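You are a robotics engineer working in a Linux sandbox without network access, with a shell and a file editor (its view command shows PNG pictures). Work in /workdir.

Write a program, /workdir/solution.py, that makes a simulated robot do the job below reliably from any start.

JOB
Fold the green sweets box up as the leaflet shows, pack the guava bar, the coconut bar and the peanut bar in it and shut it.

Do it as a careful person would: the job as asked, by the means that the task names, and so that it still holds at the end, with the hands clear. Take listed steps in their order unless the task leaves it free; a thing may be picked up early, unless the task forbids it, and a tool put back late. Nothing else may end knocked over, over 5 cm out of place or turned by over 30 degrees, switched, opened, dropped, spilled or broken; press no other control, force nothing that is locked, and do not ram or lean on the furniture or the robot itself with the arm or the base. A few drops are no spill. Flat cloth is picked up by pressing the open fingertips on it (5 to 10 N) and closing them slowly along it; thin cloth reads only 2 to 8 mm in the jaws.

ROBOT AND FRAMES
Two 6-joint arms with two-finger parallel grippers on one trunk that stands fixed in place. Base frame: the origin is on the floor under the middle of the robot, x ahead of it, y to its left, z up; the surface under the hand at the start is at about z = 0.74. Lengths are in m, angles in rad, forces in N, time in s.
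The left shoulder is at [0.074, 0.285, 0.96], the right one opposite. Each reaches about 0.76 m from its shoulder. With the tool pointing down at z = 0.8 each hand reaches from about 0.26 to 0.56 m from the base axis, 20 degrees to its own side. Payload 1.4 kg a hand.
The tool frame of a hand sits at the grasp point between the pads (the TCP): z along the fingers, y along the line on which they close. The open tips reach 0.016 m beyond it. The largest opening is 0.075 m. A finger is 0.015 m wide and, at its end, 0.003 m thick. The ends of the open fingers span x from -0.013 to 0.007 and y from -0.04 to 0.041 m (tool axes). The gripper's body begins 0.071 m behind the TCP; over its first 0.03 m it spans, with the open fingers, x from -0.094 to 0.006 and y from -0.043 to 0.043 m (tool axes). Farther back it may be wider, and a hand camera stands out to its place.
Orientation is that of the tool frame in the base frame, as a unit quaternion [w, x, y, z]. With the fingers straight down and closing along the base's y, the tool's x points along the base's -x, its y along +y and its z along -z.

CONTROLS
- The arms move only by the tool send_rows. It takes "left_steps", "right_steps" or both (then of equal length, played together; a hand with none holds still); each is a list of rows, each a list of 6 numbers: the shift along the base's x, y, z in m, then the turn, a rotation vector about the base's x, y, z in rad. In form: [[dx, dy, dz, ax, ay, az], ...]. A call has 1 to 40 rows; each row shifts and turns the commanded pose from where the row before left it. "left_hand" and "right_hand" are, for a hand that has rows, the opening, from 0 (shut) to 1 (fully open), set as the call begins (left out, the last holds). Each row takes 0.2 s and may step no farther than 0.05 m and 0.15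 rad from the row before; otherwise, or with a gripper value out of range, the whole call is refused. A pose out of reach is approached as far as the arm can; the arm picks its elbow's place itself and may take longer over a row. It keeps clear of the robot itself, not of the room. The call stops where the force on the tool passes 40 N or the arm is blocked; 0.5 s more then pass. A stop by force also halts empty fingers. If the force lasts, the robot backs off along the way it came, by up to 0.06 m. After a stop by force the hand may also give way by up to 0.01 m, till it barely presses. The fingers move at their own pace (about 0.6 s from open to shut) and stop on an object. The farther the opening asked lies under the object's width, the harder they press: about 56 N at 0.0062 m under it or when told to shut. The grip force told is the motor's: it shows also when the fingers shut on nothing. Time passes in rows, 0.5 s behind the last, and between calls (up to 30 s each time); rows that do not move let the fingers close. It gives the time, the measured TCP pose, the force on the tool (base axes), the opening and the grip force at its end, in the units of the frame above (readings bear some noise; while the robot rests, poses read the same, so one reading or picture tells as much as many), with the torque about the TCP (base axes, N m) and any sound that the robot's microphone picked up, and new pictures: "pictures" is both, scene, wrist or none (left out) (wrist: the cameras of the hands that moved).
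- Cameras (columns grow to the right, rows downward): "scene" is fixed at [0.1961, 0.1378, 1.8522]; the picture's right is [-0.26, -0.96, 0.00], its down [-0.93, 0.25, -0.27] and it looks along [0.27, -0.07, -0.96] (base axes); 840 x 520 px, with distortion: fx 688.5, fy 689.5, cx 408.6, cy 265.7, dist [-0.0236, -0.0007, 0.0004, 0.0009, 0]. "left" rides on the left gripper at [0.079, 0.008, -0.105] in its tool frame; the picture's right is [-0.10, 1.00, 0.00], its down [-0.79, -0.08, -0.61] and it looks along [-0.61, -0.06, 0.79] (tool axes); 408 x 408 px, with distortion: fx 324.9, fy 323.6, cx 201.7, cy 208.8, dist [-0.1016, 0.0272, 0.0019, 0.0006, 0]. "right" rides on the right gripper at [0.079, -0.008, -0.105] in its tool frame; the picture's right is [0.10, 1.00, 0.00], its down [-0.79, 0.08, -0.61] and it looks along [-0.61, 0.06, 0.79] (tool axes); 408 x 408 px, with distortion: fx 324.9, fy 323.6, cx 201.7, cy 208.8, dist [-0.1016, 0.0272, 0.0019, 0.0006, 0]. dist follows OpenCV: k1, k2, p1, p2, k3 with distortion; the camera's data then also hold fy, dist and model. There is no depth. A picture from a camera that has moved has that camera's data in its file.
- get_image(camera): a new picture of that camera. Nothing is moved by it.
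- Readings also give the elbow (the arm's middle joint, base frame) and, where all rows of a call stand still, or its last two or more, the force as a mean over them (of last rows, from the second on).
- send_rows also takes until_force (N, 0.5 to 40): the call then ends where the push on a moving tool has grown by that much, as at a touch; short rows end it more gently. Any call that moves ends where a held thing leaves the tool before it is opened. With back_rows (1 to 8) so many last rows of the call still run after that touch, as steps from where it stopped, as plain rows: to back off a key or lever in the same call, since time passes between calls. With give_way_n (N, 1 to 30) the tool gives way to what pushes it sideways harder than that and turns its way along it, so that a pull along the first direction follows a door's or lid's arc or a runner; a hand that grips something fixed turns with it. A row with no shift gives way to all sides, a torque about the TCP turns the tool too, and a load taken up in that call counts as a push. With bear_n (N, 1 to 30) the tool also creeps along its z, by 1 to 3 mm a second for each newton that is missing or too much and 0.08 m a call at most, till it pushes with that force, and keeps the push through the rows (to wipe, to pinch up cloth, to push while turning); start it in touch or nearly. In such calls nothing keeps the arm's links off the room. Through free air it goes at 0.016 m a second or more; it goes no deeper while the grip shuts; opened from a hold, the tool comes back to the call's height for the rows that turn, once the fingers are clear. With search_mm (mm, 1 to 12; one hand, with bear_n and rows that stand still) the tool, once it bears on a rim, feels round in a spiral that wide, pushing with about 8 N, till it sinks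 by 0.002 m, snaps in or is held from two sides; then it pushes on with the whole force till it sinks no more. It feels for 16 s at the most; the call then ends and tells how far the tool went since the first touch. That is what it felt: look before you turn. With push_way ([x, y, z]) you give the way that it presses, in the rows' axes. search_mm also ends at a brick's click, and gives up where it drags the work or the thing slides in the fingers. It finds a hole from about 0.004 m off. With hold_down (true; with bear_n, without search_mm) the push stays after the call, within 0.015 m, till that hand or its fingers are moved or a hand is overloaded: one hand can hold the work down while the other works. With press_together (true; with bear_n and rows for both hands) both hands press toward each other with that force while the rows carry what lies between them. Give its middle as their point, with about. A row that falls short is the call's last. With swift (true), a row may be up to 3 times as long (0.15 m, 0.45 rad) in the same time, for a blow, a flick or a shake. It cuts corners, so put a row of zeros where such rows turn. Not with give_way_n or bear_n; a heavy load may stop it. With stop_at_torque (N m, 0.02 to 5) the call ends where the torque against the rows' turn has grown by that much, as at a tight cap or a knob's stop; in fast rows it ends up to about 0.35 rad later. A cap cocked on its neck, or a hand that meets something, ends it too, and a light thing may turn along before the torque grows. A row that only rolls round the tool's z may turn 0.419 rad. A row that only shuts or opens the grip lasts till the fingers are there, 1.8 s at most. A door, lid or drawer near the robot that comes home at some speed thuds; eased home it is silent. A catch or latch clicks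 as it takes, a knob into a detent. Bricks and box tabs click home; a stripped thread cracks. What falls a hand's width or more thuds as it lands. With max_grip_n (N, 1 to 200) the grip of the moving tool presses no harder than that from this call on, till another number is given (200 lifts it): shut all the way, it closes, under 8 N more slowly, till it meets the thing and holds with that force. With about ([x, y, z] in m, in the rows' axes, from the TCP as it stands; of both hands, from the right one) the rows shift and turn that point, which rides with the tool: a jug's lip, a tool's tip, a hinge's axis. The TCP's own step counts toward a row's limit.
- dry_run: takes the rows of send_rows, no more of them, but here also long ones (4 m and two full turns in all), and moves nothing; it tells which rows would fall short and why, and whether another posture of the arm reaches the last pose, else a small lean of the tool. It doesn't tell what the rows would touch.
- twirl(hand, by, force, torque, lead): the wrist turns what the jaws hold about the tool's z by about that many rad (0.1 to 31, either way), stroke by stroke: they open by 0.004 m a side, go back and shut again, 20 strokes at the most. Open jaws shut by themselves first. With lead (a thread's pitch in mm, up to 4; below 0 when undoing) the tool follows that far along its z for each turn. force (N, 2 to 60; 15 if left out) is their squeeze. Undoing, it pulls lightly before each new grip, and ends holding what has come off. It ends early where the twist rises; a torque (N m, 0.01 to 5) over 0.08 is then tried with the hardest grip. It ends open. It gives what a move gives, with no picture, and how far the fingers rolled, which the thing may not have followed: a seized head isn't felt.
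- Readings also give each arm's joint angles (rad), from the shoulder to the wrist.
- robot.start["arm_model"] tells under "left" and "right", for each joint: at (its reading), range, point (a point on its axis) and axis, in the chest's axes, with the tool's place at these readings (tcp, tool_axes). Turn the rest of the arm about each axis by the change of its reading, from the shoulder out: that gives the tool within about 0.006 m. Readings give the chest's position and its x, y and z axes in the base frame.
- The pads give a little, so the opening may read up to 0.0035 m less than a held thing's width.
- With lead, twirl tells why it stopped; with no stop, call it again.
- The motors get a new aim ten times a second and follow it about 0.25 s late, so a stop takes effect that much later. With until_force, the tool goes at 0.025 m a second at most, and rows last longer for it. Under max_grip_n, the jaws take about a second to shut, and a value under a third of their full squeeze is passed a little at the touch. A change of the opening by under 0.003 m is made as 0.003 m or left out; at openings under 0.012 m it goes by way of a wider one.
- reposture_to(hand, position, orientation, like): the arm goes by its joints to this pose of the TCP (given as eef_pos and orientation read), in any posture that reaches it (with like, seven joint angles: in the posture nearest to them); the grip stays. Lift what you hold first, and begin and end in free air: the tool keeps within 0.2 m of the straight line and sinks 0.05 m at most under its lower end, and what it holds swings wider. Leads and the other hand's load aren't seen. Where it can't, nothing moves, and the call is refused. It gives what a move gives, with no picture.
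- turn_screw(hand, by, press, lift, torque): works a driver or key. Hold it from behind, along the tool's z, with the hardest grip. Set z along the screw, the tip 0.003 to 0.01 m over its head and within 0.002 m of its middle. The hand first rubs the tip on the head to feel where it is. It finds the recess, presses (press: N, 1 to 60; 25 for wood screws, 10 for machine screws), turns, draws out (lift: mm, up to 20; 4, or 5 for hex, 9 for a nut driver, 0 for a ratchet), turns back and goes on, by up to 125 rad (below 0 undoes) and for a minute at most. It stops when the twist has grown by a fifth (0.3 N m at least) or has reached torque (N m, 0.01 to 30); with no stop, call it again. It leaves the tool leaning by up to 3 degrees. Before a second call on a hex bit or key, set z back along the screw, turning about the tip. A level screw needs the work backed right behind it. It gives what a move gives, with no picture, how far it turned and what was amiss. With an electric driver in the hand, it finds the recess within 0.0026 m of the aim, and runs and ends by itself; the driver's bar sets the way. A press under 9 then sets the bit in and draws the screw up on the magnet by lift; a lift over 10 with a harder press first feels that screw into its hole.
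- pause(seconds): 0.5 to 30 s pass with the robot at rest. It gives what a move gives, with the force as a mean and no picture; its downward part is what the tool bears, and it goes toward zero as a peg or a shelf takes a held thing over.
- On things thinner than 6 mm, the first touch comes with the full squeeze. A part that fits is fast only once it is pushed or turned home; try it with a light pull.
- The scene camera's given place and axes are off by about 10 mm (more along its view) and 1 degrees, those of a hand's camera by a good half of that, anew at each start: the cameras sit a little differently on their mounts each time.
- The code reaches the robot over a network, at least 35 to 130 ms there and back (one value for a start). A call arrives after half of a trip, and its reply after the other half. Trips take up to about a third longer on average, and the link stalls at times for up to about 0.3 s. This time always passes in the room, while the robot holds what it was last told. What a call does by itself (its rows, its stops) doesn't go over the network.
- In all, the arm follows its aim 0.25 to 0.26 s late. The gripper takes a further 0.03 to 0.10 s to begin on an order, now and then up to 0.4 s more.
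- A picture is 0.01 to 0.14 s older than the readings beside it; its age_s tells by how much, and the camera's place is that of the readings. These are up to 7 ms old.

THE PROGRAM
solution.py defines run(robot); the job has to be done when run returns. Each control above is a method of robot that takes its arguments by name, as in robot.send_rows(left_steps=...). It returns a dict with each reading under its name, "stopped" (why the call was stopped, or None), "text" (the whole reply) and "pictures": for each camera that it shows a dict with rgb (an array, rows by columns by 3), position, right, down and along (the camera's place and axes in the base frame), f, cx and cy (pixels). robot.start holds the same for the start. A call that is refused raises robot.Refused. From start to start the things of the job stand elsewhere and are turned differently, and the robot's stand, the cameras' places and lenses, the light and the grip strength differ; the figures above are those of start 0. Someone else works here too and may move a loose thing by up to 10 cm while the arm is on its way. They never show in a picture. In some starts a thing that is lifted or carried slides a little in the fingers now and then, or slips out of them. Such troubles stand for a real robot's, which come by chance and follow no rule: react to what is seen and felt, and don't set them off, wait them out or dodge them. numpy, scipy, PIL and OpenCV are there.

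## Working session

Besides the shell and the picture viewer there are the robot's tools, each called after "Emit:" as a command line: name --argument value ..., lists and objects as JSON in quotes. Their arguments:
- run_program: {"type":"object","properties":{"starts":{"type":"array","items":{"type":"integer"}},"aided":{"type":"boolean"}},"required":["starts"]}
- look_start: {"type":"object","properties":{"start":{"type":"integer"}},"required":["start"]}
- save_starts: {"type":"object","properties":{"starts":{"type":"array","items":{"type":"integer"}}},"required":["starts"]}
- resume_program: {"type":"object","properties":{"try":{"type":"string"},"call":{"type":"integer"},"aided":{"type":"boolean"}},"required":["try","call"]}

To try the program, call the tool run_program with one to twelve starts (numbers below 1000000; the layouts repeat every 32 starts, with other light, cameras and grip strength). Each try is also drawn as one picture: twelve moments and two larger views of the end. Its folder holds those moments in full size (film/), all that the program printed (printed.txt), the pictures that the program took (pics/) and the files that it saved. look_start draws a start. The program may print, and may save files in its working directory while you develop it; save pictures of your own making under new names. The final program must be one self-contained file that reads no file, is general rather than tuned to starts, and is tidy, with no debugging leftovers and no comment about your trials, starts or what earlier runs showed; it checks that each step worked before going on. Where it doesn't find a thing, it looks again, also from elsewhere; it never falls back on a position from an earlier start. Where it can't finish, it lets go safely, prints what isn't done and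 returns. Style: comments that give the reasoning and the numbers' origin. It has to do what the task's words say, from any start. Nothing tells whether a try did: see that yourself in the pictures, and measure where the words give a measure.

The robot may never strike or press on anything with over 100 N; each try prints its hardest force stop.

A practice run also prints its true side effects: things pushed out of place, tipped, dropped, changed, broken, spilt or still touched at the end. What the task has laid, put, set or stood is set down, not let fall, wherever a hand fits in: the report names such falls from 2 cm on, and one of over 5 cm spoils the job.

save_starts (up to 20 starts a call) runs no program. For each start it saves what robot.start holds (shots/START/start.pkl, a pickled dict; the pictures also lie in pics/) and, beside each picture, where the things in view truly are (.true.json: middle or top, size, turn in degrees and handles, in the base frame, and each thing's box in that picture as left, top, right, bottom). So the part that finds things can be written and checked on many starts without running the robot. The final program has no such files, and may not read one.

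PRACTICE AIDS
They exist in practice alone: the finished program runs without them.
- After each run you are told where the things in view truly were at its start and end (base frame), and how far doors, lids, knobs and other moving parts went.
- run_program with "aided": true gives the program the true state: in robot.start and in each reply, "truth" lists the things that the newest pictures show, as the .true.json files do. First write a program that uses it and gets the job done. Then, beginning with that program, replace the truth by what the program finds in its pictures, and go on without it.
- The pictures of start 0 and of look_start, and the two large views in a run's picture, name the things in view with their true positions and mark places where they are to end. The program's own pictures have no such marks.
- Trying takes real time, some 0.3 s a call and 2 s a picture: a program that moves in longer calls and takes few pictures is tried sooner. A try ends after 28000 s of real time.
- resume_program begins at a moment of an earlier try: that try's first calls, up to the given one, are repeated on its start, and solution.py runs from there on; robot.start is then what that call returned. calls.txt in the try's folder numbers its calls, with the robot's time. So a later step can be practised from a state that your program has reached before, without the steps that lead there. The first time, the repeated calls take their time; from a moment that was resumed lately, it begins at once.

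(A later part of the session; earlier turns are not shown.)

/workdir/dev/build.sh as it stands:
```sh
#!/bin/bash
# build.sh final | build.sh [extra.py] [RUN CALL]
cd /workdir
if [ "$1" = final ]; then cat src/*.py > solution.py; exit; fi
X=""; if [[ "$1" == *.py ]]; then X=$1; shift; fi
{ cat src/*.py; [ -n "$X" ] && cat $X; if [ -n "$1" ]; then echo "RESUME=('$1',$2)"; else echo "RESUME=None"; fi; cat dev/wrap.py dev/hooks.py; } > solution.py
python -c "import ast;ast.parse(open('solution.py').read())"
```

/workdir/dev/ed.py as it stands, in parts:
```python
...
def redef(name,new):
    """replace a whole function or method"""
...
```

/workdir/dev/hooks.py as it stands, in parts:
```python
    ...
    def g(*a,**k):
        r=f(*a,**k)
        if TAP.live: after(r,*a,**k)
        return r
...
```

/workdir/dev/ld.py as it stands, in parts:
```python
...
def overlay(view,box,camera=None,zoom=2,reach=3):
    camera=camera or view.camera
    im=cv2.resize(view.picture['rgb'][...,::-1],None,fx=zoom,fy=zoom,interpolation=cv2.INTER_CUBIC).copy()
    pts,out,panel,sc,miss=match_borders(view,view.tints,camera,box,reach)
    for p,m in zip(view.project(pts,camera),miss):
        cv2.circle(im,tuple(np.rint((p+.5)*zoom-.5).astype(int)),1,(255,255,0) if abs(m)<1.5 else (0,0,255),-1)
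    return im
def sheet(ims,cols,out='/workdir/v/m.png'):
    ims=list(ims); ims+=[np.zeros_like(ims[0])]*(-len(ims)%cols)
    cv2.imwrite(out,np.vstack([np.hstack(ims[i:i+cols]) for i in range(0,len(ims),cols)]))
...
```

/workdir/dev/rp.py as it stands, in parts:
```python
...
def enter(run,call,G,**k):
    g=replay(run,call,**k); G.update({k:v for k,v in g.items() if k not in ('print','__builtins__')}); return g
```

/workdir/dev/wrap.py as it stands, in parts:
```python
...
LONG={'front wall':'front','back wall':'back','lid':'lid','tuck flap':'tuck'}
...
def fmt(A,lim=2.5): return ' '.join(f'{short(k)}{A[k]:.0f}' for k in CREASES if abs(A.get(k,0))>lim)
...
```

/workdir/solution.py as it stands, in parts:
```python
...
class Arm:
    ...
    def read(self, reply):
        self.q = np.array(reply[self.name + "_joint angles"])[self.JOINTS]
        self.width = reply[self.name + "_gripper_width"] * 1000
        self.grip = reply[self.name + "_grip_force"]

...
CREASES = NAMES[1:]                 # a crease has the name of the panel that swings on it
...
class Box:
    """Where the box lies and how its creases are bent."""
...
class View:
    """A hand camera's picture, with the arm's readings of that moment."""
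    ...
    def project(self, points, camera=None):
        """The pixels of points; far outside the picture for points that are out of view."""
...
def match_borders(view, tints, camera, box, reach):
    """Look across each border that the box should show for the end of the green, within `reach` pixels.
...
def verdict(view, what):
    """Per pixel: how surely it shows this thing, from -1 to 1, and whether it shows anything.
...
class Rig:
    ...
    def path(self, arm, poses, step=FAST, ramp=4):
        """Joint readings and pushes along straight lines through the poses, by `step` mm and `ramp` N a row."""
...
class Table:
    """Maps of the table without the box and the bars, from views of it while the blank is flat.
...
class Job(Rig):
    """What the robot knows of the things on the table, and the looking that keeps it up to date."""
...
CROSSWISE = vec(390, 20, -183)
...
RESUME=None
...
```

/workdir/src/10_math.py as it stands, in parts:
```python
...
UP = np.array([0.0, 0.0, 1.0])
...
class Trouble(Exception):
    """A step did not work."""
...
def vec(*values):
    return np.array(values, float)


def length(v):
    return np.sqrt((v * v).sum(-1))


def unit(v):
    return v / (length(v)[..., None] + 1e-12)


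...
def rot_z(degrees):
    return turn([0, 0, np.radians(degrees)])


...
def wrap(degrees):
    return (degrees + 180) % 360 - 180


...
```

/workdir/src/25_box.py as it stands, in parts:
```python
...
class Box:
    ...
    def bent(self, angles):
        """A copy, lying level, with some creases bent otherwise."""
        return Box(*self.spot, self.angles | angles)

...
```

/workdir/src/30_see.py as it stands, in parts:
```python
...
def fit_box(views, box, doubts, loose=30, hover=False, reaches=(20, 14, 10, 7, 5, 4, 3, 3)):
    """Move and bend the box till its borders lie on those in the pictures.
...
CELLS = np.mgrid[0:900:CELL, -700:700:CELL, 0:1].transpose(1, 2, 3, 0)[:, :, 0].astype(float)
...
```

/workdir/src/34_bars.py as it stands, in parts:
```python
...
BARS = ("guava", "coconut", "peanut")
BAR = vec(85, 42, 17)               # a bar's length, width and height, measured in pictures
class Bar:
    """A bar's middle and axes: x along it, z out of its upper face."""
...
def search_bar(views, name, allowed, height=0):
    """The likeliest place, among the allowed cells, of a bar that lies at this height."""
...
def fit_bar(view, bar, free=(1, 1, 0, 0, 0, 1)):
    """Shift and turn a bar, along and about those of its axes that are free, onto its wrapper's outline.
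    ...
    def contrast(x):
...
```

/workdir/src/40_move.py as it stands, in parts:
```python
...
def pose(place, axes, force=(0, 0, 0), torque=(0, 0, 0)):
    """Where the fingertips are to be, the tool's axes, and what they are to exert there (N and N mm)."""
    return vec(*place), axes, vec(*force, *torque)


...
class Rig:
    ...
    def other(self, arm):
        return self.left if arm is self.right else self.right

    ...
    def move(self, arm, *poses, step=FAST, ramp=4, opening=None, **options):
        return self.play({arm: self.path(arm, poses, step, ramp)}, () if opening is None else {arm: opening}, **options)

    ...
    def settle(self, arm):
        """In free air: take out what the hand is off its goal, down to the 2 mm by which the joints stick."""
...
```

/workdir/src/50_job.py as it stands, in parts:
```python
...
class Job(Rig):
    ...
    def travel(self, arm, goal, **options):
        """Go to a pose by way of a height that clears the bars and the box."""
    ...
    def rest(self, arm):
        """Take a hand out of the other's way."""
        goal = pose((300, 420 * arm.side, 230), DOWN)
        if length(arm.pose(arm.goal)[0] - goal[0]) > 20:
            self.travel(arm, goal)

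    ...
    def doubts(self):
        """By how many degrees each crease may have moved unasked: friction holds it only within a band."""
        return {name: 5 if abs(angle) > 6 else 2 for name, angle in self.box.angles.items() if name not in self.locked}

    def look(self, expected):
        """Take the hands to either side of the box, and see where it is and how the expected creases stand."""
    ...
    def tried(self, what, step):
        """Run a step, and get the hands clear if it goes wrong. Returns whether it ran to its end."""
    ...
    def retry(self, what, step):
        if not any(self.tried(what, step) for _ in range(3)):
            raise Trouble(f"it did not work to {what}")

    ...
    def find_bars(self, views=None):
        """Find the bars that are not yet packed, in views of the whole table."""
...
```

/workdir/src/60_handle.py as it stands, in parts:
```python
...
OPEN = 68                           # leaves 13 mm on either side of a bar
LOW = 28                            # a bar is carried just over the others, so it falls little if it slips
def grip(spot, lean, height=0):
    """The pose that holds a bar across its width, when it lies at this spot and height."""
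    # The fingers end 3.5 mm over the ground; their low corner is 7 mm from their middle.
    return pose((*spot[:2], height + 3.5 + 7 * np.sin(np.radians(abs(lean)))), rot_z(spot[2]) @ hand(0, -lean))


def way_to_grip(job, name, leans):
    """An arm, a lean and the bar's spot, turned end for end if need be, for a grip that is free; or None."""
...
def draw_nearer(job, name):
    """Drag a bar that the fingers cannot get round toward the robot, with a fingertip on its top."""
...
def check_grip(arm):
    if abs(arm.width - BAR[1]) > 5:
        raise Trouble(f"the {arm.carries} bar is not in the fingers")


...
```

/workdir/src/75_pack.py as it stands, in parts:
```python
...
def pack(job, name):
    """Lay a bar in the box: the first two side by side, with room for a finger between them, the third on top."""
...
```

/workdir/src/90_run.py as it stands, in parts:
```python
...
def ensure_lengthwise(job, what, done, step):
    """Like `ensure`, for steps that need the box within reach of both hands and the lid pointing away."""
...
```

View /workdir/v/m.png

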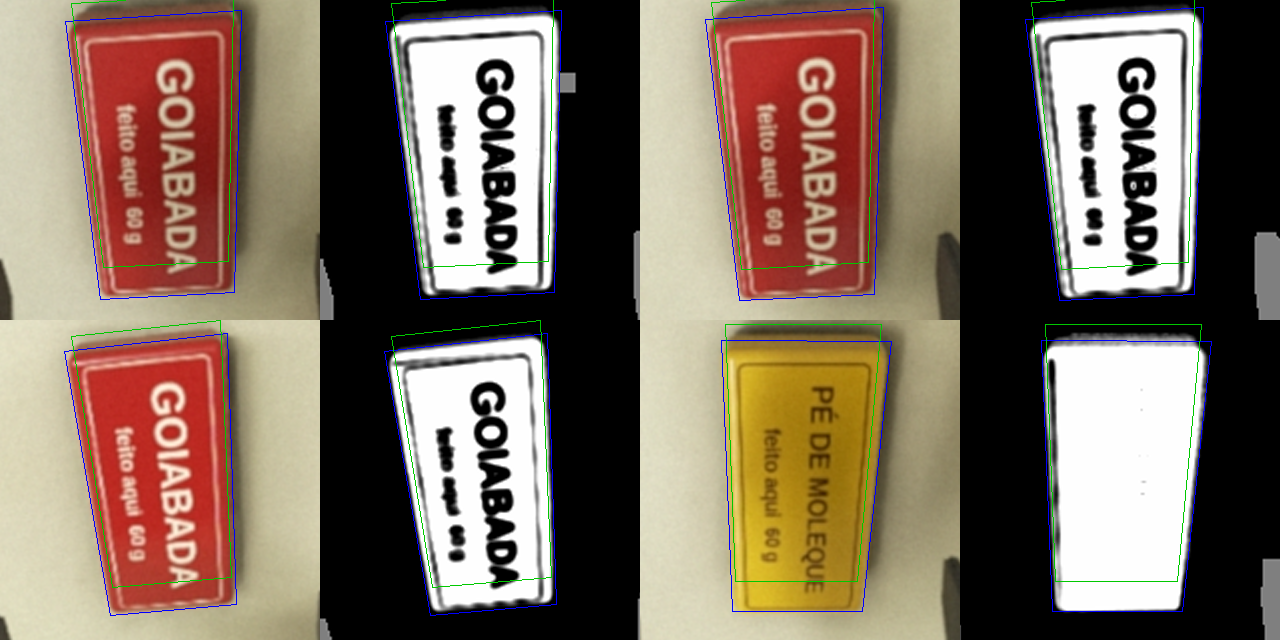

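```bash
cd /workdir; dev/e <<'E'
rep("import re\n","import re\nfrom contextlib import suppress\n")
rep('"guava": [(-0.25 - green) / 0.12,','"guava": [(-0.18 - green) / 0.1,')
rep("clear, shown = (part[2] for part in contrast(x))","clear, shown = (part[2:].mean(0) for part in contrast(x))")
redef('withdraw','''
    def withdraw(self):
        """Let go of the card, draw the hands back along their fingers, and take them aside."""
        def release(arm):
            arm.carries = None
            self.move(arm, pose(*arm.pose(arm.goal)), opening=arm.width + 14, max_grip_n=200, wait=2)

        def draw_back(arm):
            place, axes = arm.pose(arm.goal)
            if place[2] < 170:
                self.move(arm, pose(place + 60 * unit(UP * 0.3 - axes[:, 2]), axes), step=12)

        # A stop leaves the command up to 10 mm off, hence the settling.
        for arm in sorted(self.arms, key=lambda arm: -arm.pose()[0][2]):
            for stage in (release, draw_back, draw_back, self.rest, self.settle):
                with suppress(Trouble):         # the next stage starts from wherever the hand has got to
                    stage(arm)
''')
rep('''        self.look(self.working)
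''','''        self.retry("see the box", lambda job: job.look(job.working))
''')
rep('''        sightings = [sighting for view''','''        self.rest(self.right)
        sightings = [sighting for view''')
redef('see_bar','''
def see_bar(job, name, view, aim):
    """See from close by that a bar lies about at this spot. Returns its exact spot, turned the same way round."""
    near = (length(CELLS - aim * (1, 1, 0)) < 40) & (job.table.support > 10)
    bar, clear, edges = fit_bar(view, search_bar([view], name, near))
    off = vec(*(bar.spot - aim)[:2], wrap(2 * (bar.spot - aim)[2]) / 2)
    if clear < 0.3 or edges < 2 or length(off[:2]) > 25 or abs(off[2]) > 15:
        raise Trouble(f"the {name} bar is not where it was")
    job.bars[name] = bar
    return aim + off
''')
rep('''    see_bar(job, name, job.travel(arm, pose(bar.place + UP * 60, axes), opening=0, look=True)[0])''',
'''    see_bar(job, name, *job.travel(arm, pose(bar.place + UP * 60, axes), opening=0, look=True), bar.spot)''')
redef('pick_up','''
def pick_up(job, name, leans):
    """Take a bar a little off the table. Returns the arm, its lean and the bar's spot."""
    for _ in range(3):
        if way := way_to_grip(job, name, leans):
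            break
        draw_nearer(job, name)
        job.find_bars()
    else:
        raise Trouble(f"the {name} bar cannot be gripped")
    arm, lean, spot = way
    job.rest(job.other(arm))
    # The second look comes at the last moment, as somebody may move the bar meanwhile.
    spot = see_bar(job, name, *job.travel(arm, grip(spot, lean, 60), opening=OPEN, max_grip_n=200, look=True), spot)
    job.move(arm, grip(spot, lean, 24), step=15)
    job.settle(arm)
    spot = see_bar(job, name, *job.move(arm, look=True), spot)
    job.move(arm, grip(spot, lean, 20), grip(spot, lean), step=10)
    job.move(arm, opening=0, max_grip_n=5, wait=8)          # soft sweets dent from 7 N on
    arm.carries = name
    check_grip(arm)
    job.move(arm, grip(spot, lean, LOW), step=10)
    check_grip(arm)
    return arm, lean, spot
''')
rep('''    job.bars[name] = Bar(name, vec(*goal[:2], BAR[2] / 2), rot_z(goal[2]))
    if not see_bar(job, name, job.move(arm, opening=OPEN, look=True)[0]):
        raise Trouble(f"the {name} bar is not where it was put")
''','''    see_bar(job, name, *job.move(arm, opening=OPEN, look=True), goal)
''')
rep('''        for _ in range(3):
            if needed[cell''','''        for _ in range(4):
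            if needed[cell''')
redef('pack_bars','''
def pack_bars(job):
    def step(job):
        if not job.tried(f"pack the {name} bar", lambda job: pack(job, name)):
            job.find_bars()

    for name in BARS:
        ensure_lengthwise(job, f"pack the {name} bar", lambda: name in job.packed, step)
''')
E
dev/build.sh 050_start15 104; sed -i 's/^print/#print/' /dev/null
```

```text
sed: couldn't edit /dev/null: not a regular file
```

```bash
cd /workdir; dev/build.sh
```

```text
(no output)
```

Emit:
run_program --starts '[15,0]' --aided true

```text
start 15: the program ran to its end; ended at 1466 s after 666 calls; force stops 3, the hardest at 40 N; side effects: none; picture: runs/051_start15/film.png
truly, at the start (base frame, m): green sweets box middle [0.458, -0.019, 0.741], turned -160.0 degrees; guava bar middle [0.429, 0.255, 0.748], turned -56.0 degrees; green sweets box inside top [0.459, -0.022, 0.743], turned -160.0 degrees; coconut bar middle [0.465, -0.351, 0.748], turned -177.0 degrees; peanut bar middle [0.536, 0.236, 0.748], turned -78.0 degrees; green sweets box right inner wall middle [0.285, -0.083, 0.741], turned to -0.0 degrees (shut 90.0, open 0.0); green sweets box right wall top middle [0.317, -0.071, 0.741], turned to -0.0 degrees (shut 90.0, open 0.0); green sweets box right outer wall middle [0.35, -0.059, 0.741], turned to -0.0 degrees (shut 90.0, open 0.0); green sweets box right back ear middle [0.39, -0.136, 0.741], turned to 0.0 degrees (shut 90.0, open 0.0); green sweets box right lid wing middle [0.429, -0.216, 0.741], turned to 0.0 degrees (shut 90.0, open 0.0); green sweets box right front ear middle [0.329, 0.026, 0.741], turned to -0.0 degrees (shut 90.0, open 0.0); green sweets box back wall middle [0.489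, -0.101, 0.741], turned to -0.0 degrees (shut 90.0, open 0.0); green sweets box lid middle [0.519, -0.182, 0.741], turned to -0.0 degrees (shut 90.0, open 0.0); green sweets box front wall middle [0.427, 0.064, 0.741], turned to 0.0 degrees (shut 90.0, open 0.0); green sweets box tuck flap middle [0.547, -0.26, 0.741], turned to -0.0 degrees (shut 90.0, open 0.0); green sweets box left back ear middle [0.586, -0.063, 0.741], turned to 0.0 degrees (shut 90.0, open 0.0)
truly, at the end (base frame, m): green sweets box middle [0.464, -0.028, 0.741], turned -62.0 degrees; guava bar middle [0.38, 0.318, 0.748], turned 0.0 degrees; green sweets box inside top [0.467, -0.026, 0.743], turned -62.0 degrees; coconut bar middle [0.465, -0.351, 0.748], turned -177.0 degrees; peanut bar middle [0.382, 0.423, 0.748], turned -1.0 degrees; green sweets box left inner wall middle [0.377, 0.135, 0.743], turned to -0.1 degrees (shut 90.0, open 0.0); green sweets box left lid wing middle [0.485, 0.092, 0.858], turned to -1.5 degrees (shut 90.0, open 0.0); green sweets box left wall top middle [0.393, 0.104, 0.742], turned to 0.8 degrees (shut 90.0, open 0.0); green sweets box right front ear middle [0.467, -0.118, 0.777], turned to 86.8 degrees (shut 90.0, open 0.0); green sweets box right inner wall middle [0.55, -0.191, 0.743], turned to 0.5 degrees (shut 90.0, open 0.0); green sweets box right wall top middle [0.534, -0.16, 0.742], turned to 0.6 degrees (shut 90.0, open 0.0); green sweets box left outer wall middle [0.41, 0.073, 0.742], turned to 0.4 degrees (shut 90.0, open 0.0); green sweets box left back ear middle [0.455, 0.067, 0.775], turned to 70.5 degrees (shut 90.0, open 0.0); green sweets box front wall middle [0.407, -0.058, 0.772], turned to 75.7 degrees (shut 90.0, open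 0.0); green sweets box right outer wall middle [0.518, -0.13, 0.742], turned to 0.3 degrees (shut 90.0, open 0.0)
truly, parts that move: green sweets box right inner wall turns from 90 (shut) to 0 (open) degrees: -0 at the start, -0 to 1 on the way, 0.5 at the end; green sweets box right wall top turns from 90 (shut) to 0 (open) degrees: -0 at the start, -0 to 1.1 on the way, 0.6 at the end; green sweets box right outer wall turns from 90 (shut) to 0 (open) degrees: -0 at the start, -0.8 to 0.8 on the way, 0.3 at the end; green sweets box right back ear turns from 90 (shut) to 0 (open) degrees: 0 at the start, -20.2 to 154.6 on the way, 86.6 at the end; green sweets box right lid wing turns from 90 (shut) to 0 (open) degrees: 0 at the start, 0 to 0.5 on the way, 0.3 at the end; green sweets box right front ear turns from 90 (shut) to 0 (open) degrees: -0 at the start, -48.6 to 170.8 on the way, 86.8 at the end; green sweets box back wall turns from 90 (shut) to 0 (open) degrees: -0 at the start, -0.1 to 145.3 on the way, 82.3 at the end; green sweets box lid turns from 90 (shut) to 0 (open) degrees: -0 at the start, -15.3 to 12 on the way, -2.6 at the end
 LFE54 LBE92
434 STOP ['stopped in row 20 (left hand): the force on the tool passed its limit at 40 N (the readings are from after the stop); the commanded pose is now the measured one']
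Trouble on the way to fold the ears in: a hand was stopped on its way.
(668/33) fold the ears in 448 t1063 box 422,-23,-89 d(9,2,1) | F66 B72 T21 RFE84 RBE86 LFE65 LBE89 | true F92 B70 T19 RFE99 RBE87 LFE54 LBE92
(658/25) fold the ears in 463 t1104 box 422,-23,-89 d(9,2,1) | F66 B72 T21 RFE87 RBE86 LFE82 LBE90 | true F74 B70 T19 RFE99 RBE87 LFE95 LBE92
(660/33) straighten the front w 469 t1121 box 431,-23,-90 d(10,2,1) | F65 B72 T21 RFE84 RBE86 LFE82 LBE90 | true F89 B70 T19 RFE99 RBE87 LFE95 LBE92
Trouble on the way to fold a side wall: the side wall did not fold double.
(585/35) fold a side wall 503 t1180 box 474,-28,-69 d(9,3,0) | F72 B84 T21 RFE90 RBE86 LFE82 LBE72 | true F74 B83 T19 RFE99 RBE87 LFE94 LBE74
(625/27) set the box straight 518 t1213 box 422,-20,-90 d(9,2,1) | F68 B80 L-4 T21 RFE90 RBE86 RT4 LFE81 LBE72 | true F90 B78 T19 RFE99 RBE87 LFE94 LBE74
540 STOP ['stopped in row 3 (right hand): the force on the tool passed its limit at 40 N (the readings are from after the stop); the commanded pose is now the measured one']
Trouble on the way to fold a side wall: a hand was stopped on its way.
(565/37) fold a side wall 554 t1270 box 474,-22,-64 d(9,3,0) | F84 B84 T21 RFE85 RBE86 RT5 LFE81 LBE71 | true F84 B83 T19 RFE80 RBE87 LFE94 LBE73
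(608/16) set the box straight 572 t1304 box 423,-25,-90 d(11,2,1) | F88 B81 L-5 T22 RFE80 RBE86 RT5 LFE82 LBE71 | true F89 B79 T19 RFE80 RBE87 LFE94 LBE73
Trouble on the way to fold a side wall: the side wall did not fold double.
(606/74) fold a side wall 611 t1365 box 444,-23,-80 d(9,3,1) | F72 B82 T21 RFE82 RBE85 RT6 LFE85 LBE71 | true F74 B80 T19 RFE87 RBE87 LFE94 LBE73
(652/29) set the box straight 628 t1398 box 423,-22,-90 d(10,2,1) | F67 B79 L-4 T21 RFE81 RBE85 RT6 LFE83 LBE72 | true F89 B77 T19 RFE87 RBE87 LFE94 LBE73
650 STOP ['stopped in row 2 (right hand): the force on the tool passed its limit at 40 N (the readings are from after the stop); the commanded pose is now the measured one']
Trouble on the way to fold a side wall: a hand was stopped on its way.
(574/33) fold a side wall 662 t1453 box 473,-24,-61 d(9,4,1) | F75 B84 L-5 T21 RFE84 RBE88 LFE81 LBE69 | true F76 B82 T19 RFE87 RBE87 LFE94 LBE70
Stopped: it did not work to fold a side wall. Not done: fold the side walls; pack the bars; shut the box.
calls 666 t 1466.1

start 0: the program ran to its end; ended at 1039 s after 444 calls; force stops 0; side effects: none; picture: runs/051_start0/film.png
truly, at the start (base frame, m): green sweets box middle [0.427, -0.183, 0.741], turned -154.0 degrees; guava bar middle [0.351, 0.144, 0.748], turned 18.0 degrees; green sweets box inside top [0.429, -0.187, 0.743], turned -154.0 degrees; coconut bar middle [0.343, -0.395, 0.748], turned 85.0 degrees; peanut bar middle [0.501, 0.091, 0.748], turned 39.0 degrees; green sweets box right front ear middle [0.295, -0.152, 0.741], turned to -0.0 degrees (shut 90.0, open 0.0); green sweets box right wall top middle [0.293, -0.25, 0.741], turned to 0.0 degrees (shut 90.0, open 0.0); green sweets box right outer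 wall middle [0.324, -0.234, 0.741], turned to -0.0 degrees (shut 90.0, open 0.0); green sweets box right inner wall middle [0.262, -0.265, 0.741], turned to 0.0 degrees (shut 90.0, open 0.0); green sweets box front wall middle [0.388, -0.105, 0.741], turned to 0.0 degrees (shut 90.0, open 0.0); green sweets box right back ear middle [0.372, -0.307, 0.741], turned to 0.0 degrees (shut 90.0, open 0.0); green sweets box left front ear middle [0.482, -0.059, 0.741], turned to -0.0 degrees (shut 90.0, open 0.0); green sweets box back wall middle [0.466, -0.262, 0.741], turned to -0.0 degrees (shut 90.0, open 0.0); green sweets box right lid wing middle [0.42, -0.382, 0.741], turned to 0.0 degrees (shut 90.0, open 0.0); green sweets box left outer wall middle [0.53, -0.132, 0.741], turned to -0.0 degrees (shut 90.0, open 0.0); green sweets box lid middle [0.505, -0.339, 0.741], turned to -0.0 degrees (shut 90.0, open 0.0)
truly, at the end (base frame, m): green sweets box middle [0.505, -0.018, 0.741], turned -50.0 degrees; guava bar middle [0.361, 0.32, 0.748], turned 0.0 degrees; green sweets box inside top [0.508, -0.015, 0.743], turned -50.0 degrees; coconut bar middle [0.366, -0.495, 0.748], turned -180.0 degrees; peanut bar middle [0.366, 0.423, 0.748], turned 0.0 degrees; green sweets box left inner wall middle [0.387, 0.123, 0.742], turned to -0.1 degrees (shut 90.0, open 0.0); green sweets box left lid wing middle [0.501, 0.103, 0.858], turned to -1.1 degrees (shut 90.0, open 0.0); green sweets box left wall top middle [0.409, 0.097, 0.742], turned to 1.2 degrees (shut 90.0, open 0.0); green sweets box right front ear middle [0.525, -0.109, 0.779], turned to 84.4 degrees (shut 90.0, open 0.0); green sweets box front wall middle [0.454, -0.061, 0.771], turned to 69.0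 degrees (shut 90.0, open 0.0); green sweets box left back ear middle [0.477, 0.074, 0.775], turned to 70.0 degrees (shut 90.0, open 0.0); green sweets box left outer wall middle [0.431, 0.07, 0.741], turned to -0.0 degrees (shut 90.0, open 0.0)
truly, parts that move: green sweets box right front ear turns from 90 (shut) to 0 (open) degrees: -0 at the start, -58.3 to 172 on the way, 84.4 at the end; green sweets box right wall top turns from 90 (shut) to 0 (open) degrees: 0 at the start, 0 to 0.9 on the way, 0.8 at the end; green sweets box right outer wall turns from 90 (shut) to 0 (open) degrees: -0 at the start, -0.1 to 0.9 on the way, 0 at the end; green sweets box right inner wall turns from 90 (shut) to 0 (open) degrees: 0 at the start, 0 to 0.7 on the way, 0.6 at the end; green sweets box front wall turns from 90 (shut) to 0 (open) degrees: 0 at the start, 0 to 156.6 on the way, 69 at the end; green sweets box right back ear turns from 90 (shut) to 0 (open) degrees: 0 at the start, -18.6 to 156.8 on the way, 88 at the end; green sweets box left front ear turns from 90 (shut) to 0 (open) degrees: -0 at the start, -58.3 to 161.5 on the way, 90.3 at the end; green sweets box back wall turns from 90 (shut) to 0 (open) degrees: -0 at the start, -0.1 to 144.7 on the way, 81.9 at the end
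18
(417/114) raise the walls 152 t424 box 389,-5,180 d(-0,-5,-0) | F91 B82 T18 RBE-5 LBE-6 | true F93 B82 T18 RFE-30 RBE-6 LFE-30 LBE-6
157 bars g(360,320,0)d(-1,0) c(356,-504,0)d(-10,-9) p(364,428,0)d(-2,5)
(524/140) set the box straight 175 t478 box 423,-30,-90 d(-2,-5,-1) | F84 B79 T20 RBE-5 LBE-5 | true F86 B78 T18 RFE-30 RBE-6 LFE-30 LBE-6
(639/90) fold the ears in 195 t529 box 423,-29,-90 d(-2,-4,-1) | F81 B69 T20 RBE87 LBE-5 | true F82 B69 T18 RFE93 RBE89 LFE-30 LBE-6
(642/92) fold the ears in 210 t571 box 424,-29,-90 d(-2,-3,-1) | F79 B70 T20 RBE87 LBE-6 | true F80 B69 T18 RFE97 RBE89 LFE-30 LBE-6
(615/73) fold the ears in 227 t615 box 424,-30,-90 d(-2,-4,0) | F78 B70 T20 RBE88 LBE-6 | true F79 B69 T18 RFE102 RBE89 LFE-30 LBE-6
(600/74) fold the ears in 239 t652 box 424,-30,-90 d(-3,-3,-0) | F66 B70 T20 RFE87 RBE87 LBE-6 | true F79 B69 T18 RFE102 RBE89 LFE-30 LBE-6
(670/19) fold the ears in 261 t709 box 425,-31,-90 d(-2,-5,-0) | F66 B70 T20 RFE89 RBE87 LFE84 LBE87 | true F75 B68 T18 RFE102 RBE89 LFE91 LBE89
(659/32) straighten the front w 266 t725 box 433,-31,-91 d(-3,-5,-0) | F65 B70 T20 RFE88 RBE87 LFE80 LBE87 | true F90 B68 T18 RFE102 RBE89 LFE91 LBE89
Trouble on the way to fold a side wall: the side wall did not fold double.
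(638/25) fold a side wall 298 t781 box 448,-29,-81 d(-2,-4,-0) | F81 B71 T20 RFE82 RBE87 RT5 LFE82 LBE74 | true F83 B70 T18 RFE83 RBE88 LFE91 LBE75
(618/15) set the box straight 317 t815 box 426,-24,-90 d(-2,-5,-1) | F87 B73 T20 RFE80 RBE87 RT5 LFE81 LBE74 | true F89 B71 T18 RFE83 RBE88 LFE91 LBE75
Trouble on the way to fold a side wall: the side wall did not fold double.
(602/37) fold a side wall 349 t870 box 471,-29,-65 d(-2,-5,-0) | F68 B84 T19 RFE81 RBE87 RT5 LFE76 LBE68 | true F69 B83 T18 RFE84 RBE88 LFE90 LBE68
(630/37) set the box straight 365 t902 box 427,-24,-90 d(-3,-6,-0) | F65 B78 T20 RFE80 RBE87 RT5 LFE79 LBE67 | true F87 B76 T18 RFE84 RBE88 LFE90 LBE68
Trouble on the way to fold a side wall: the side wall did not fold double.
(597/23) fold a side wall 405 t963 box 443,-22,-83 d(-2,-4,-0) | F84 B84 T20 RFE80 RBE87 RT6 LFE80 LBE67 | true F86 B83 T18 RFE84 RBE88 LFE90 LBE68
Trouble on the way to fold a side wall: the side wall did not fold double.
(537/31) fold a side wall 439 t1026 box 503,-22,-50 d(-2,-4,-0) | F68 B83 T18 RFE86 RBE91 LFE80 LBE68 | true F69 B82 T18 RFE84 RBE88 LFE90 LBE70
Stopped: it did not work to fold a side wall. Not done: fold the side walls; pack the bars; shut the box.
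calls 444 t 1039.3
```

```bash
cd /workdir; head -c 1800 runs/051_start15/printed.txt; dev/x <<'E'
enter('051_start0',267,G)
vs=[v for v in VIEWS if v.n==266]
def tr(n):
    A={}
    for r in TAP.log[:n+1]:
        for t in r.get('truth',[]):
            if 'now' in t and t['name'][17:] in LONG: A[LONG[t['name'][17:]]]=t['now']
    return A
a=fit_box(vs,JOB.box,JOB.doubts()); b=fit_box(vs,JOB.box.bent(tr(266)),JOB.doubts())
for f in (a,b): print(f.seen,f.missing,fmt(f.box.angles))
sheet([overlay(v,f.box)[:520] for f in (a,b) for v in vs],2)
E
```

```text
cal 14 t43 box 468,-16,-159 d(10,3,1) |  | true  12
14 bars g(432,256,-54)d(3,1) c(480,-348,6)d(15,3) p(532,244,-72)d(-4,8)
W [ 390.   20. -183.]
Trouble on the way to move the coconut bar aside: the coconut bar is not where it was.
28 bars g(432,256,-54)d(3,1) c(480,-348,6)d(15,3) p(532,244,-72)d(-4,8)
Trouble on the way to move the coconut bar aside: the coconut bar is not where it was.
46 bars g(432,256,-54)d(3,1) c(476,-348,6)d(11,3) p(532,244,-72)d(-4,8)
Trouble on the way to move the coconut bar aside: the coconut bar is not where it was.
61 bars g(432,256,-54)d(3,1) c(476,-348,6)d(11,3) p(532,244,-72)d(-4,8)
Trouble on the way to move the coconut bar aside: the coconut bar is not where it was.
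77 bars g(432,256,-54)d(3,1) c(480,-348,6)d(15,3) p(532,244,-72)d(-4,8)
91 parked guava g(382,322,0)d(2,4) c(480,-348,6)d(15,3) p(532,244,-72)d(-4,8)
107 parked peanut g(382,322,0)d(2,4) c(480,-348,6)d(15,3) p(381,426,-1)d(-1,3)
(529/8) lay the blank crosswis 111 t268 box 398,17,-173 d(9,2,1) |  | true 
Trouble on the way to move the coconut bar aside: the coconut bar is not where it was.
133 bars g(380,320,0)d(0,2) c(480,-348,6)d(15,3) p(380,428,0)d(-2,5)
Trouble on the way to move the coconut bar aside: the coconut bar is not where it was.
150 bars g(380,320,0)d(0,2) c(480,-348,6)d(15,3) p(380,428,0)d(-2,5)
Trouble on the way to move the coconut bar aside: the coconut bar is not where it was.
167 bars g(380,320,0)d(0,2) c(480,-348,6)d(15,3) p(380,428,0)d(-2,5)
Trouble on the way to move the coconut bar aside: the coconut bar is not where it was.
182 bars g(380,320,0)d(0,2) c(480,-348,6)d(15,3) p(376,428,0)d(-6,5)
(511/15) lay the blank crosswis 186 t426 box 394,18,-178 d(10,2,1) |  | true 
191 bars g(380,320,0)d(0,2) c(480,-348,6)d(15,3) p(380,428,0)d(-2,5)
cal 216 t543 bTraceback (most recent call last):
  File "/tmp/an.py", line 10, in <module>
    a=fit_box(vs,JOB.box,JOB.doubts()); b=fit_box(vs,JOB.box.bent(tr(266)),JOB.doubts())
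  File "<string>", line 519, in fit_box
    return _nx.concatenate(arrs, 0, dtype=dtype, casting=casting)
           ~~~~~~~~~~~~~~~^^^^^^^^^^^^^^^^^^^^^^^^^^^^^^^^^^^^^^^
ValueError: need at least one array to concatenate
```

```bash
cd /workdir; time dev/x <<'E'
enter('051_start0',267,G)
print([v.n for v in VIEWS][-12:],TAP.n,TAP.warned)
E
```

```text
[155, 155, 156, 156, 157, 157, 160, 175, 175, 176, 181, 181] 190 3
real	0m43.176s
user	0m42.044s
sys	0m2.512s
```

```bash
cd /workdir; time dev/x <<'E'
def patch(g):
    sr=g['Tap'].send_rows; np=g['np']; st=[0]
    def s2(s,**k):
        n=len(s.log)
        if n<len(s.old):
            c=s.old[n]['call']
            for key,v in k.items():
                if 'steps' in key:
                    d=np.abs(np.array(v)-np.array(c[key])).max() if key in c and np.shape(v)==np.shape(c[key]) else 99
                    if d>st[0]*10+1e-12: st[0]=d; print(n,key,d)
        return sr(s,**k)
    g['Tap'].send_rows=s2
enter('051_start0',190,G,patch=patch)
E
env | grep -i thread; python -c "
import numpy; numpy.show_config()" | grep -i -A3 '"blas"' | head
```

```text
103 left_steps 5.114267905004244e-09
104 left_steps 3.7515216400774696e-05
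115 right_steps 0.0008384458884425571
131 right_steps 99
    "blas": {
      "name": "scipy-openblas",
      "found": true,
      "version": "0.3.30",
real	0m42.243s
user	0m41.704s
sys	0m2.004s
numpy/__config__.py:155: UserWarning: Install `pyyaml` for better output
  warnings.warn("Install `pyyaml` for better output", stacklevel=1)
```

```bash
cd /workdir; cat > dev/wrap.py <<'E'


# ================================================================ development wrapper
import pickle, time, traceback, copy, sys
np.set_printoptions(suppress=True,precision=1,linewidth=200)
def _pack(r):
    r=dict(r); r['pictures']={k:{**p,'rgb':cv2.imencode('.png',p['rgb'])[1]} for k,p in (r.get('pictures') or {}).items() if k!='scene'}; return r
def _unpack(r):
    r=dict(r); r['pictures']={k:{**p,'rgb':cv2.imdecode(p['rgb'],1)} for k,p in r['pictures'].items()}; return r
_ARM='errors table_colour carries command goal lead bias push q width grip'.split()
def snap(job):
    plain={k:v for k,v in job.__dict__.items() if k not in 'robot left right arms box table bars tips sightings'.split()}
    return copy.deepcopy(dict(plain=plain,arms=[{k:getattr(a,k) for k in _ARM} for a in job.arms],box=(job.box.spot,job.box.angles),
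        bars={n:(b.place,b.axes) for n,b in job.bars.items()},stage=TAP.stage))
def restore(job,s,log):
    s=copy.deepcopy(s); job.__dict__.update(s['plain'])
    for a,d in zip(job.arms,s['arms']): a.__dict__.update(d)
    job.box=Box(*s['box'][0],s['box'][1]); job.bars={n:Bar(n,*b) for n,b in s['bars'].items()}
    job.table=Table.__new__(Table); job.table.__dict__.update(log[0].get('table',{}))
class Tap:
    def __init__(s,robot,old=None):
        s.robot=robot; s.log=old or [_pack(robot.start)]; s.start=_unpack(s.log[0]); s.stage=0; s.job=None
        s.Refused=robot.Refused if robot else KeyboardInterrupt; s.A={}; s.T={}; s.live=True
        for r in s.log: s.note(r)
    @property
    def n(s): return len(s.log)-1
    def note(s,r):
        s.last=r
        for t in r.get('truth',[]):
            if 'now' in t and t['name'][17:] in LONG: s.A[LONG[t['name'][17:]]]=t['now']
            elif 'centre' in t: s.T[t['name']]=t
    def send_rows(s,**k):
        r=_pack(s.robot.send_rows(**k)); r['call']=k; r['state']=snap(s.job); f=sys._getframe(1); w=[]
        while f and len(w)<2:
            if f.f_code.co_name not in ('play','move','go','move_both','g','travel','approach'): w.append(f'{f.f_code.co_name}:{f.f_lineno-f.f_code.co_firstlineno}')
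            f=f.f_back
        r['where']=' '.join(w)
        if r['stopped'] or 'short by' in r['text']:
            t=[l for l in r['text'].split('\n') if 'short by' in l or 'stopped in' in l][0]
            print(len(s.log),'STOP',w[0],t.replace('out of reach, approached as far as the arm can','').replace('the force on the tool passed its limit at','').split('(the readings')[0][:130])
        if r.get('heard'): print(len(s.log),'heard',r['heard'])
        s.log.append(r); r=_unpack(r); s.note(r); return r
LONG={'front wall':'front','back wall':'back','lid':'lid','tuck flap':'tuck'}
for s_,n_ in ((1,'right'),(-1,'left')):
    LONG|={f'{n_} outer wall':('outer',s_),f'{n_} wall top':('top',s_),f'{n_} inner wall':('inner',s_),f'{n_} front ear':('front ear',s_),f'{n_} back ear':('back ear',s_),f'{n_} lid wing':('wing',s_)}
def short(k): return k[0].upper() if isinstance(k,str) else ('R' if k[1]>0 else 'L')+''.join(w[0] for w in k[0].split()).upper()
def fmt(A,lim=2.5): return ' '.join(f'{short(k)}{A[k]:.0f}' for k in CREASES if abs(A.get(k,0))>lim)
def true_spot(tap,name='green sweets box'):
    t=tap.T.get(name); return None if t is None else vec(t['centre'][0]*1000,t['centre'][1]*1000,t['yaw'])
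_run=run; STAGES='prepare fold_walls fold_sides pack_bars shut_box'.split()
def run(robot):
    global TAP
    old=pickle.load(open(f'/workdir/runs/{RESUME[0]}/log.pkl','rb'))[:RESUME[1]+1] if RESUME else None
    TAP=Tap(robot,old); s0=old and (old[-1].get('after') or old[-1]['state']); init=Job.__init__
    def init2(job,r):
        init(job,r); TAP.job=job
        if old:
            restore(job,s0,old)
            for a in job.arms: a.read(old[-1])
    Job.__init__=init2
    for i,name in enumerate(STAGES):
        def stage(job,i=i,f=globals()[name]):
            TAP.stage=i
            if old and 'exp' in globals():
                if i==s0['stage']: exp(job)
            elif (not old or i>=s0['stage']) and i<=globals().get('LAST',9): f(job)
        globals()[name]=stage
    try: _run(TAP)
    except Exception: traceback.print_exc(limit=-4,file=sys.stdout)
    finally:
        if TAP.job.table: TAP.log[0]['table']=TAP.job.table.__dict__
        pickle.dump(TAP.log,open('log.pkl','wb')); print('calls',TAP.n,'t',TAP.last['t'])
E
cat > dev/hooks.py <<'E'
def _hook(cls,name,after):
    f=getattr(cls,name) if cls else globals()[name]
    def g(*a,**k):
        r=f(*a,**k); after(r,*a,**k); TAP.log[-1]['after']=snap(TAP.job)
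        return r
    setattr(cls,name,g) if cls else globals().__setitem__(name,g)
def _n(v): return ','.join('%.0f'%u for u in v)
_last={}
def _state(job):
    t=true_spot(TAP); e=job.box.spot; A=job.box.angles
    s=f'{TAP.n} t{TAP.last["t"]:.0f} {_n(e)}'
    if t is not None: s+=f' d{_n(np.r_[(e-t)[:2],wrap(e[2]-t[2])])}'
    for k in CREASES:
        a,b=A[k],TAP.A.get(k,A[k])
        if abs(a-b)>8: s+=f' {short(k)}{a:.0f}!{b:.0f}'
        elif abs(b-_last.get(k,0))>4: s+=f' {short(k)}{b:.0f}'; _last[k]=b
    return s
_hook(Job,'attempt',lambda r,job,what,step:print(step.__name__[:4] if 0 else ' '.join(w for w in what.split() if w not in('the','a'))[:14],_state(job)))
_hook(Job,'calibrate',lambda r,job,*a:print('cal',_state(job),len(job.sightings[-1][1])))
def _bars(job):
    return ' '.join(f'{n[0]}({_n(b.spot)})'+(f'd({_n((b.spot-t)[:2])})' if (t:=true_spot(TAP,n+" bar")) is not None and length((b.spot-t)[:2])>20 else '') for n,b in job.bars.items())
_hook(Job,'find_bars',lambda r,job,*a:print(TAP.n,'bars',_bars(job)) if TAP.n<20 or 'd(' in _bars(job) else None)
_hook(None,'choose_stations',lambda r,job:print('W',job.crosswise) if length(job.crosswise-CROSSWISE) else None)
_hook(None,'park',lambda r,job,name,needed:print(TAP.n,'parked',name[0],_n(job.bars[name].spot)))
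_hook(Job,'see',lambda r,job,*a:print(f'({r.seen}/{r.missing})',end=' ') if r.missing>0.12*r.seen else None)
E
cat > dev/ld.py <<'E'
import pickle,time,sys,re,glob,json,os
exec(''.join(open(f).read() for f in sorted(glob.glob('/workdir/src/*.py')))+'RESUME=None\n'+open('/workdir/dev/wrap.py').read())
def start(s): return pickle.load(open(f'/workdir/shots/{s}/start.pkl','rb'))
def overlay(view,box,camera=None,zoom=2,reach=3):
    camera=camera or view.camera
    im=cv2.resize(view.picture['rgb'][...,::-1],None,fx=zoom,fy=zoom,interpolation=cv2.INTER_CUBIC).copy()
    pts,out,panel,sc,miss=match_borders(view,view.tints,camera,box,reach)
    for p,m in zip(view.project(pts,camera),miss):
        cv2.circle(im,tuple(np.rint((p+.5)*zoom-.5).astype(int)),1,(255,255,0) if abs(m)<1.5 else (0,0,255),-1)
    return im
def sheet(ims,cols,out='/workdir/v/m.png'):
    ims=list(ims); ims+=[np.zeros_like(ims[0])]*(-len(ims)%cols)
    cv2.imwrite(out,np.vstack([np.hstack(ims[i:i+cols]) for i in range(0,len(ims),cols)]))
class Log:
    def __init__(s,run): s.dir=glob.glob(f'/workdir/runs/{run}*')[0]; s.log=pickle.load(open(s.dir+'/log.pkl','rb')); s.tap=Tap(None,s.log[:1])
    def job(s,n,after=False):
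        j=Job(s.tap); r=s.log[n]; restore(j,r.get('after',r['state']) if after else r['state'],s.log)
        for a in j.arms: a.read(r)
        return j
    def views(s,n):
        j=s.job(n); r=_unpack(s.log[n]); return [View(a,r['pictures'][a.name]) for a in j.arms if a.name in r['pictures']]
    def truth(s,n): return Tap(None,s.log[:n+1])
    def find(s,text,pics=False): return [n for n,r in enumerate(s.log) if text in r.get('where','') and (r['pictures'] or not pics)]
    def trace(s,A,B,skip='settle'):
        f=lambda v:','.join('%.0f'%u for u in v); T=s.truth(A-1); last=dict(T.A); lb=None
        for n in range(A,min(B+1,len(s.log))):
            r=s.log[n]; T.note(r)
            if r['where'].startswith(skip) and n+1<len(s.log) and s.log[n+1]['where'].startswith(skip): continue
            j=s.job(n); b=j.box; t=[]; loc=lambda p:(p-b.place)@b.axes
            for a in j.arms:
                if a.name+'_steps' in r['call'] and (np.abs(r['call'][a.name+'_steps']).max()>1e-5 or a.name+'_hand' in r['call']):
                    t+=[a.name[0].upper(),f(loc(a.pose()[0])),'g',f(loc(a.pose(a.goal)[0])),'F',f(np.array(r[a.name+'_ft_force'])@b.axes),'w%.0f'%a.width]
            for k in CREASES:
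                if abs(T.A.get(k,0)-last.get(k,0))>2.5: last[k]=T.A[k]; t.append(f'{short(k)}{T.A[k]:.0f}')
            tr=T.T.get('green sweets box')
            if tr:
                now=np.r_[true_spot(T),tr['centre'][2]*1000-741,tr['tilt']]
                if lb is None or np.abs(wrap(now-lb)).max()>1.5: lb=now; t.append('box '+f(now))
            print(n,r['where'].split()[0],*t,'STOP' if r['stopped'] else '',r.get('heard') or '')
def bar_overlay(v,b,size=110,zoom=3):
    c=v.project(b.place); ims=[]
    for src in (v.picture['rgb'][...,::-1].copy(),cv2.cvtColor(((verdict(v,b.name).prod(2)+1)*127).astype(np.uint8),cv2.COLOR_GRAY2BGR)):
        im=cv2.warpAffine(src,np.array([[zoom,0,(size/2-c[0])*zoom],[0,zoom,(size/2-c[1])*zoom]]),(size*zoom,)*2,flags=cv2.INTER_CUBIC)
        for z,col in ((1,(255,0,0)),(-1,(0,200,0))):
            p=v.project((np.array([[1,1,z],[1,-1,z],[-1,-1,z],[-1,1,z]])*BAR/2)@b.axes.T+b.place)
            cv2.polylines(im,[np.rint((p-c+size/2)*zoom).astype(np.int32)],True,col,1)
        ims.append(im)
    return np.hstack(ims)
E
cat > dev/x <<'E'
#!/bin/bash
cd /workdir; { echo "exec(open('/workdir/dev/ld.py').read())"; cat; } > /tmp/an$$.py; OPENBLAS_NUM_THREADS=1 python /tmp/an$$.py; rm /tmp/an$$.py
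E
cat > /tmp/conv.py <<'E'
# add states to an old log by replaying it
import sys,glob,os,pickle
d=glob.glob(f'/workdir/runs/{sys.argv[1]}*')[0]; g={}; exec(open(d+'/solution.py').read(),g)
new={}; exec(open('/workdir/dev/ld.py').read(),new)
class T: stage=0
new['TAP']=T; g['RESUME']=(os.path.basename(d),9999); g['print']=lambda *a,**k:None
init=g['Job'].__init__
def i2(s,r): g['JOB']=s; init(s,r)
g['Job'].__init__=i2
sr=g['Tap'].send_rows
def s2(s,**k):
    r=sr(s,**k); e=s.log[-1]; e['state']=new['snap'](g['JOB']); f=sys._getframe(1); w=[]
    while f and len(w)<2:
        if f.f_code.co_name not in ('play','move','go','move_both','g','travel','approach'): w.append(f'{f.f_code.co_name}:{f.f_lineno-f.f_code.co_firstlineno}')
        f=f.f_back
    e['where']=' '.join(w); return r
g['Tap'].send_rows=s2
at=g['Job'].attempt
def a2(job,*a): at(job,*a); g['TAP'].log[-1]['after']=new['snap'](job)
g['Job'].attempt=a2
for i,n in enumerate(new['STAGES']):
    def st(job,i=i,f=g[n]): T.stage=i; f(job)
    g[n]=st
g['run'](None); t=g['TAP']; print(t.n,len(t.old),t.warned)
if not t.warned: t.log[0]['table']=g['JOB'].table.__dict__; pickle.dump(t.log,open(d+'/log.pkl','wb'))
E
export OPENBLAS_NUM_THREADS=1; python /tmp/conv.py 051_start0 & python /tmp/conv.py 051_start15; wait
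```

```text
444 445 0
666 667 0
```

```bash
cd /workdir; dev/x <<'E'
L=Log('051_start0'); vs=L.views(266); J=L.job(266,True)
a=fit_box(vs,J.box,J.doubts()); b=fit_box(vs,J.box.bent(L.truth(266).A),J.doubts())
for f in (a,b): print(f.seen,f.missing,fmt(f.box.angles))
sheet([overlay(v,f.box)[:480] for f in (a,b) for v in vs],2)
E
```

```text
658 33 F65 B70 L-3 T20 RFE88 RBE87 LFE80 LBE87
621 14 F89 B69 T20 RFE102 RBE87 LFE91 LBE87
```

View /workdir/v/m.png

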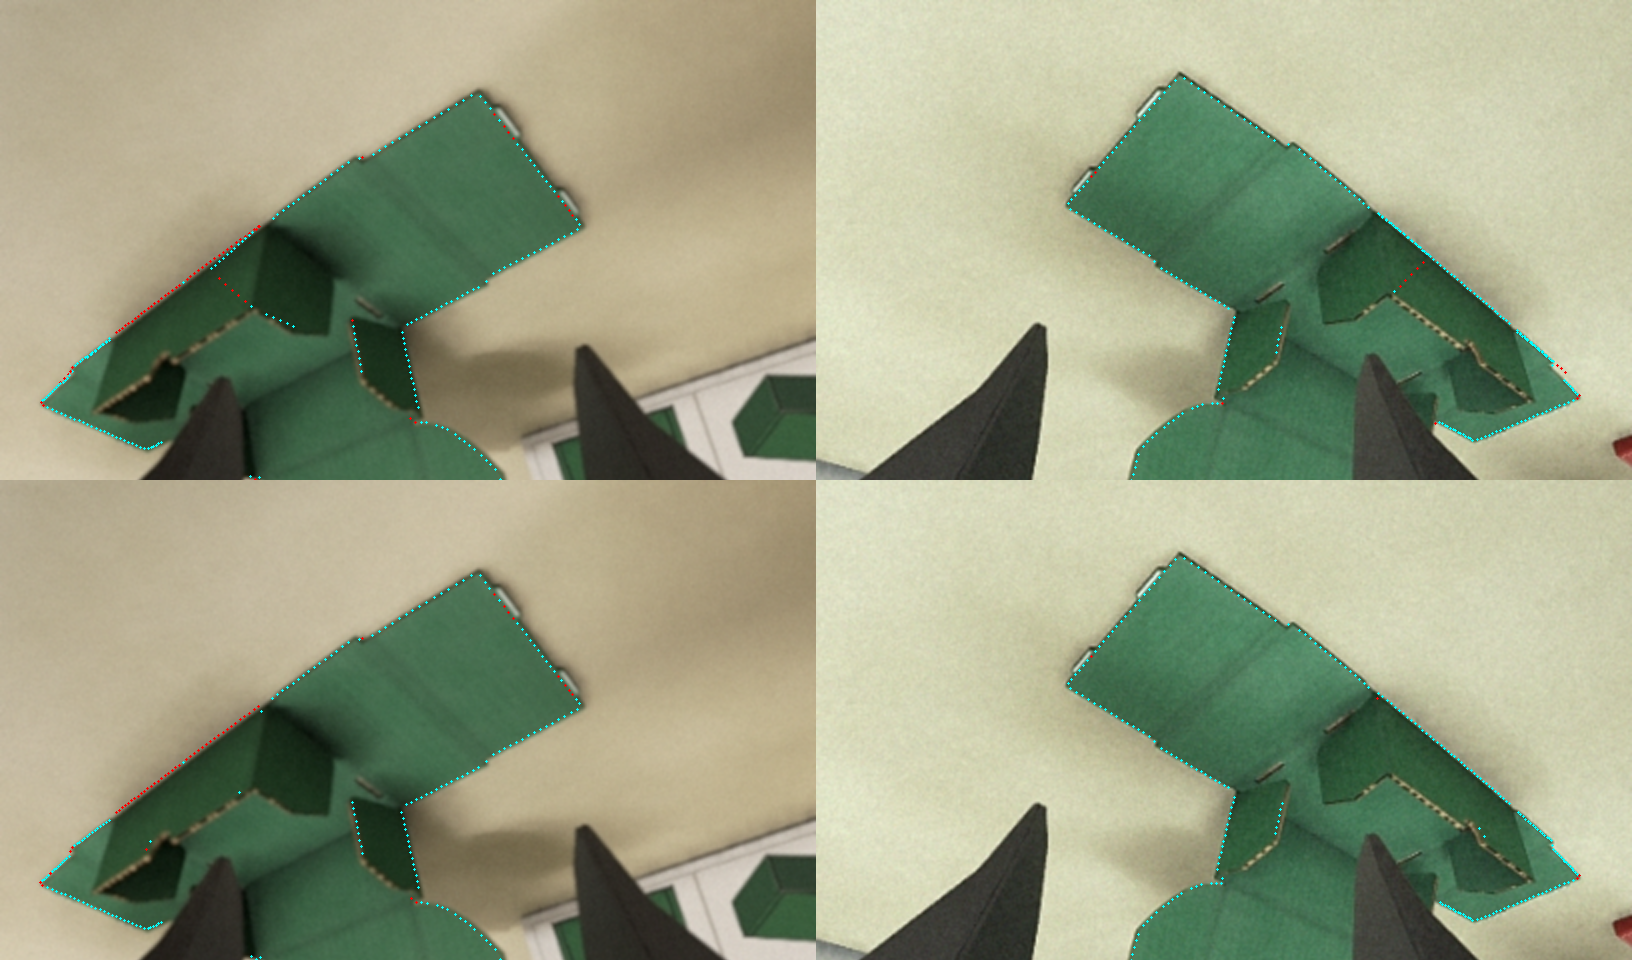

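```bash
cd /workdir; dev/x <<'E'
ims=[]
for run,ns in (('051_start0',(152,266)),('051_start15',(469,662))):
    L=Log(run)
    for n in ns:
        for v in L.views(n):
            t=v.tints; im=cv2.applyColorMap(np.clip(t[...,1]*255/0.5,0,255).astype(np.uint8),cv2.COLORMAP_JET); im[t[...,3]==0]=0; ims.append(im[:300])
bar=cv2.applyColorMap(np.tile(np.linspace(0,255,408*4).astype(np.uint8),(20,1)),cv2.COLORMAP_JET)
for i in range(5): cv2.putText(bar,'%.1f'%(i/10),(int(i*408*4/5),15),0,.5,(255,255,255))
cv2.imwrite('v/m.png',np.vstack([np.hstack(ims[:4]),np.hstack(ims[4:]),bar]))
E
```

```text
(no output)
```

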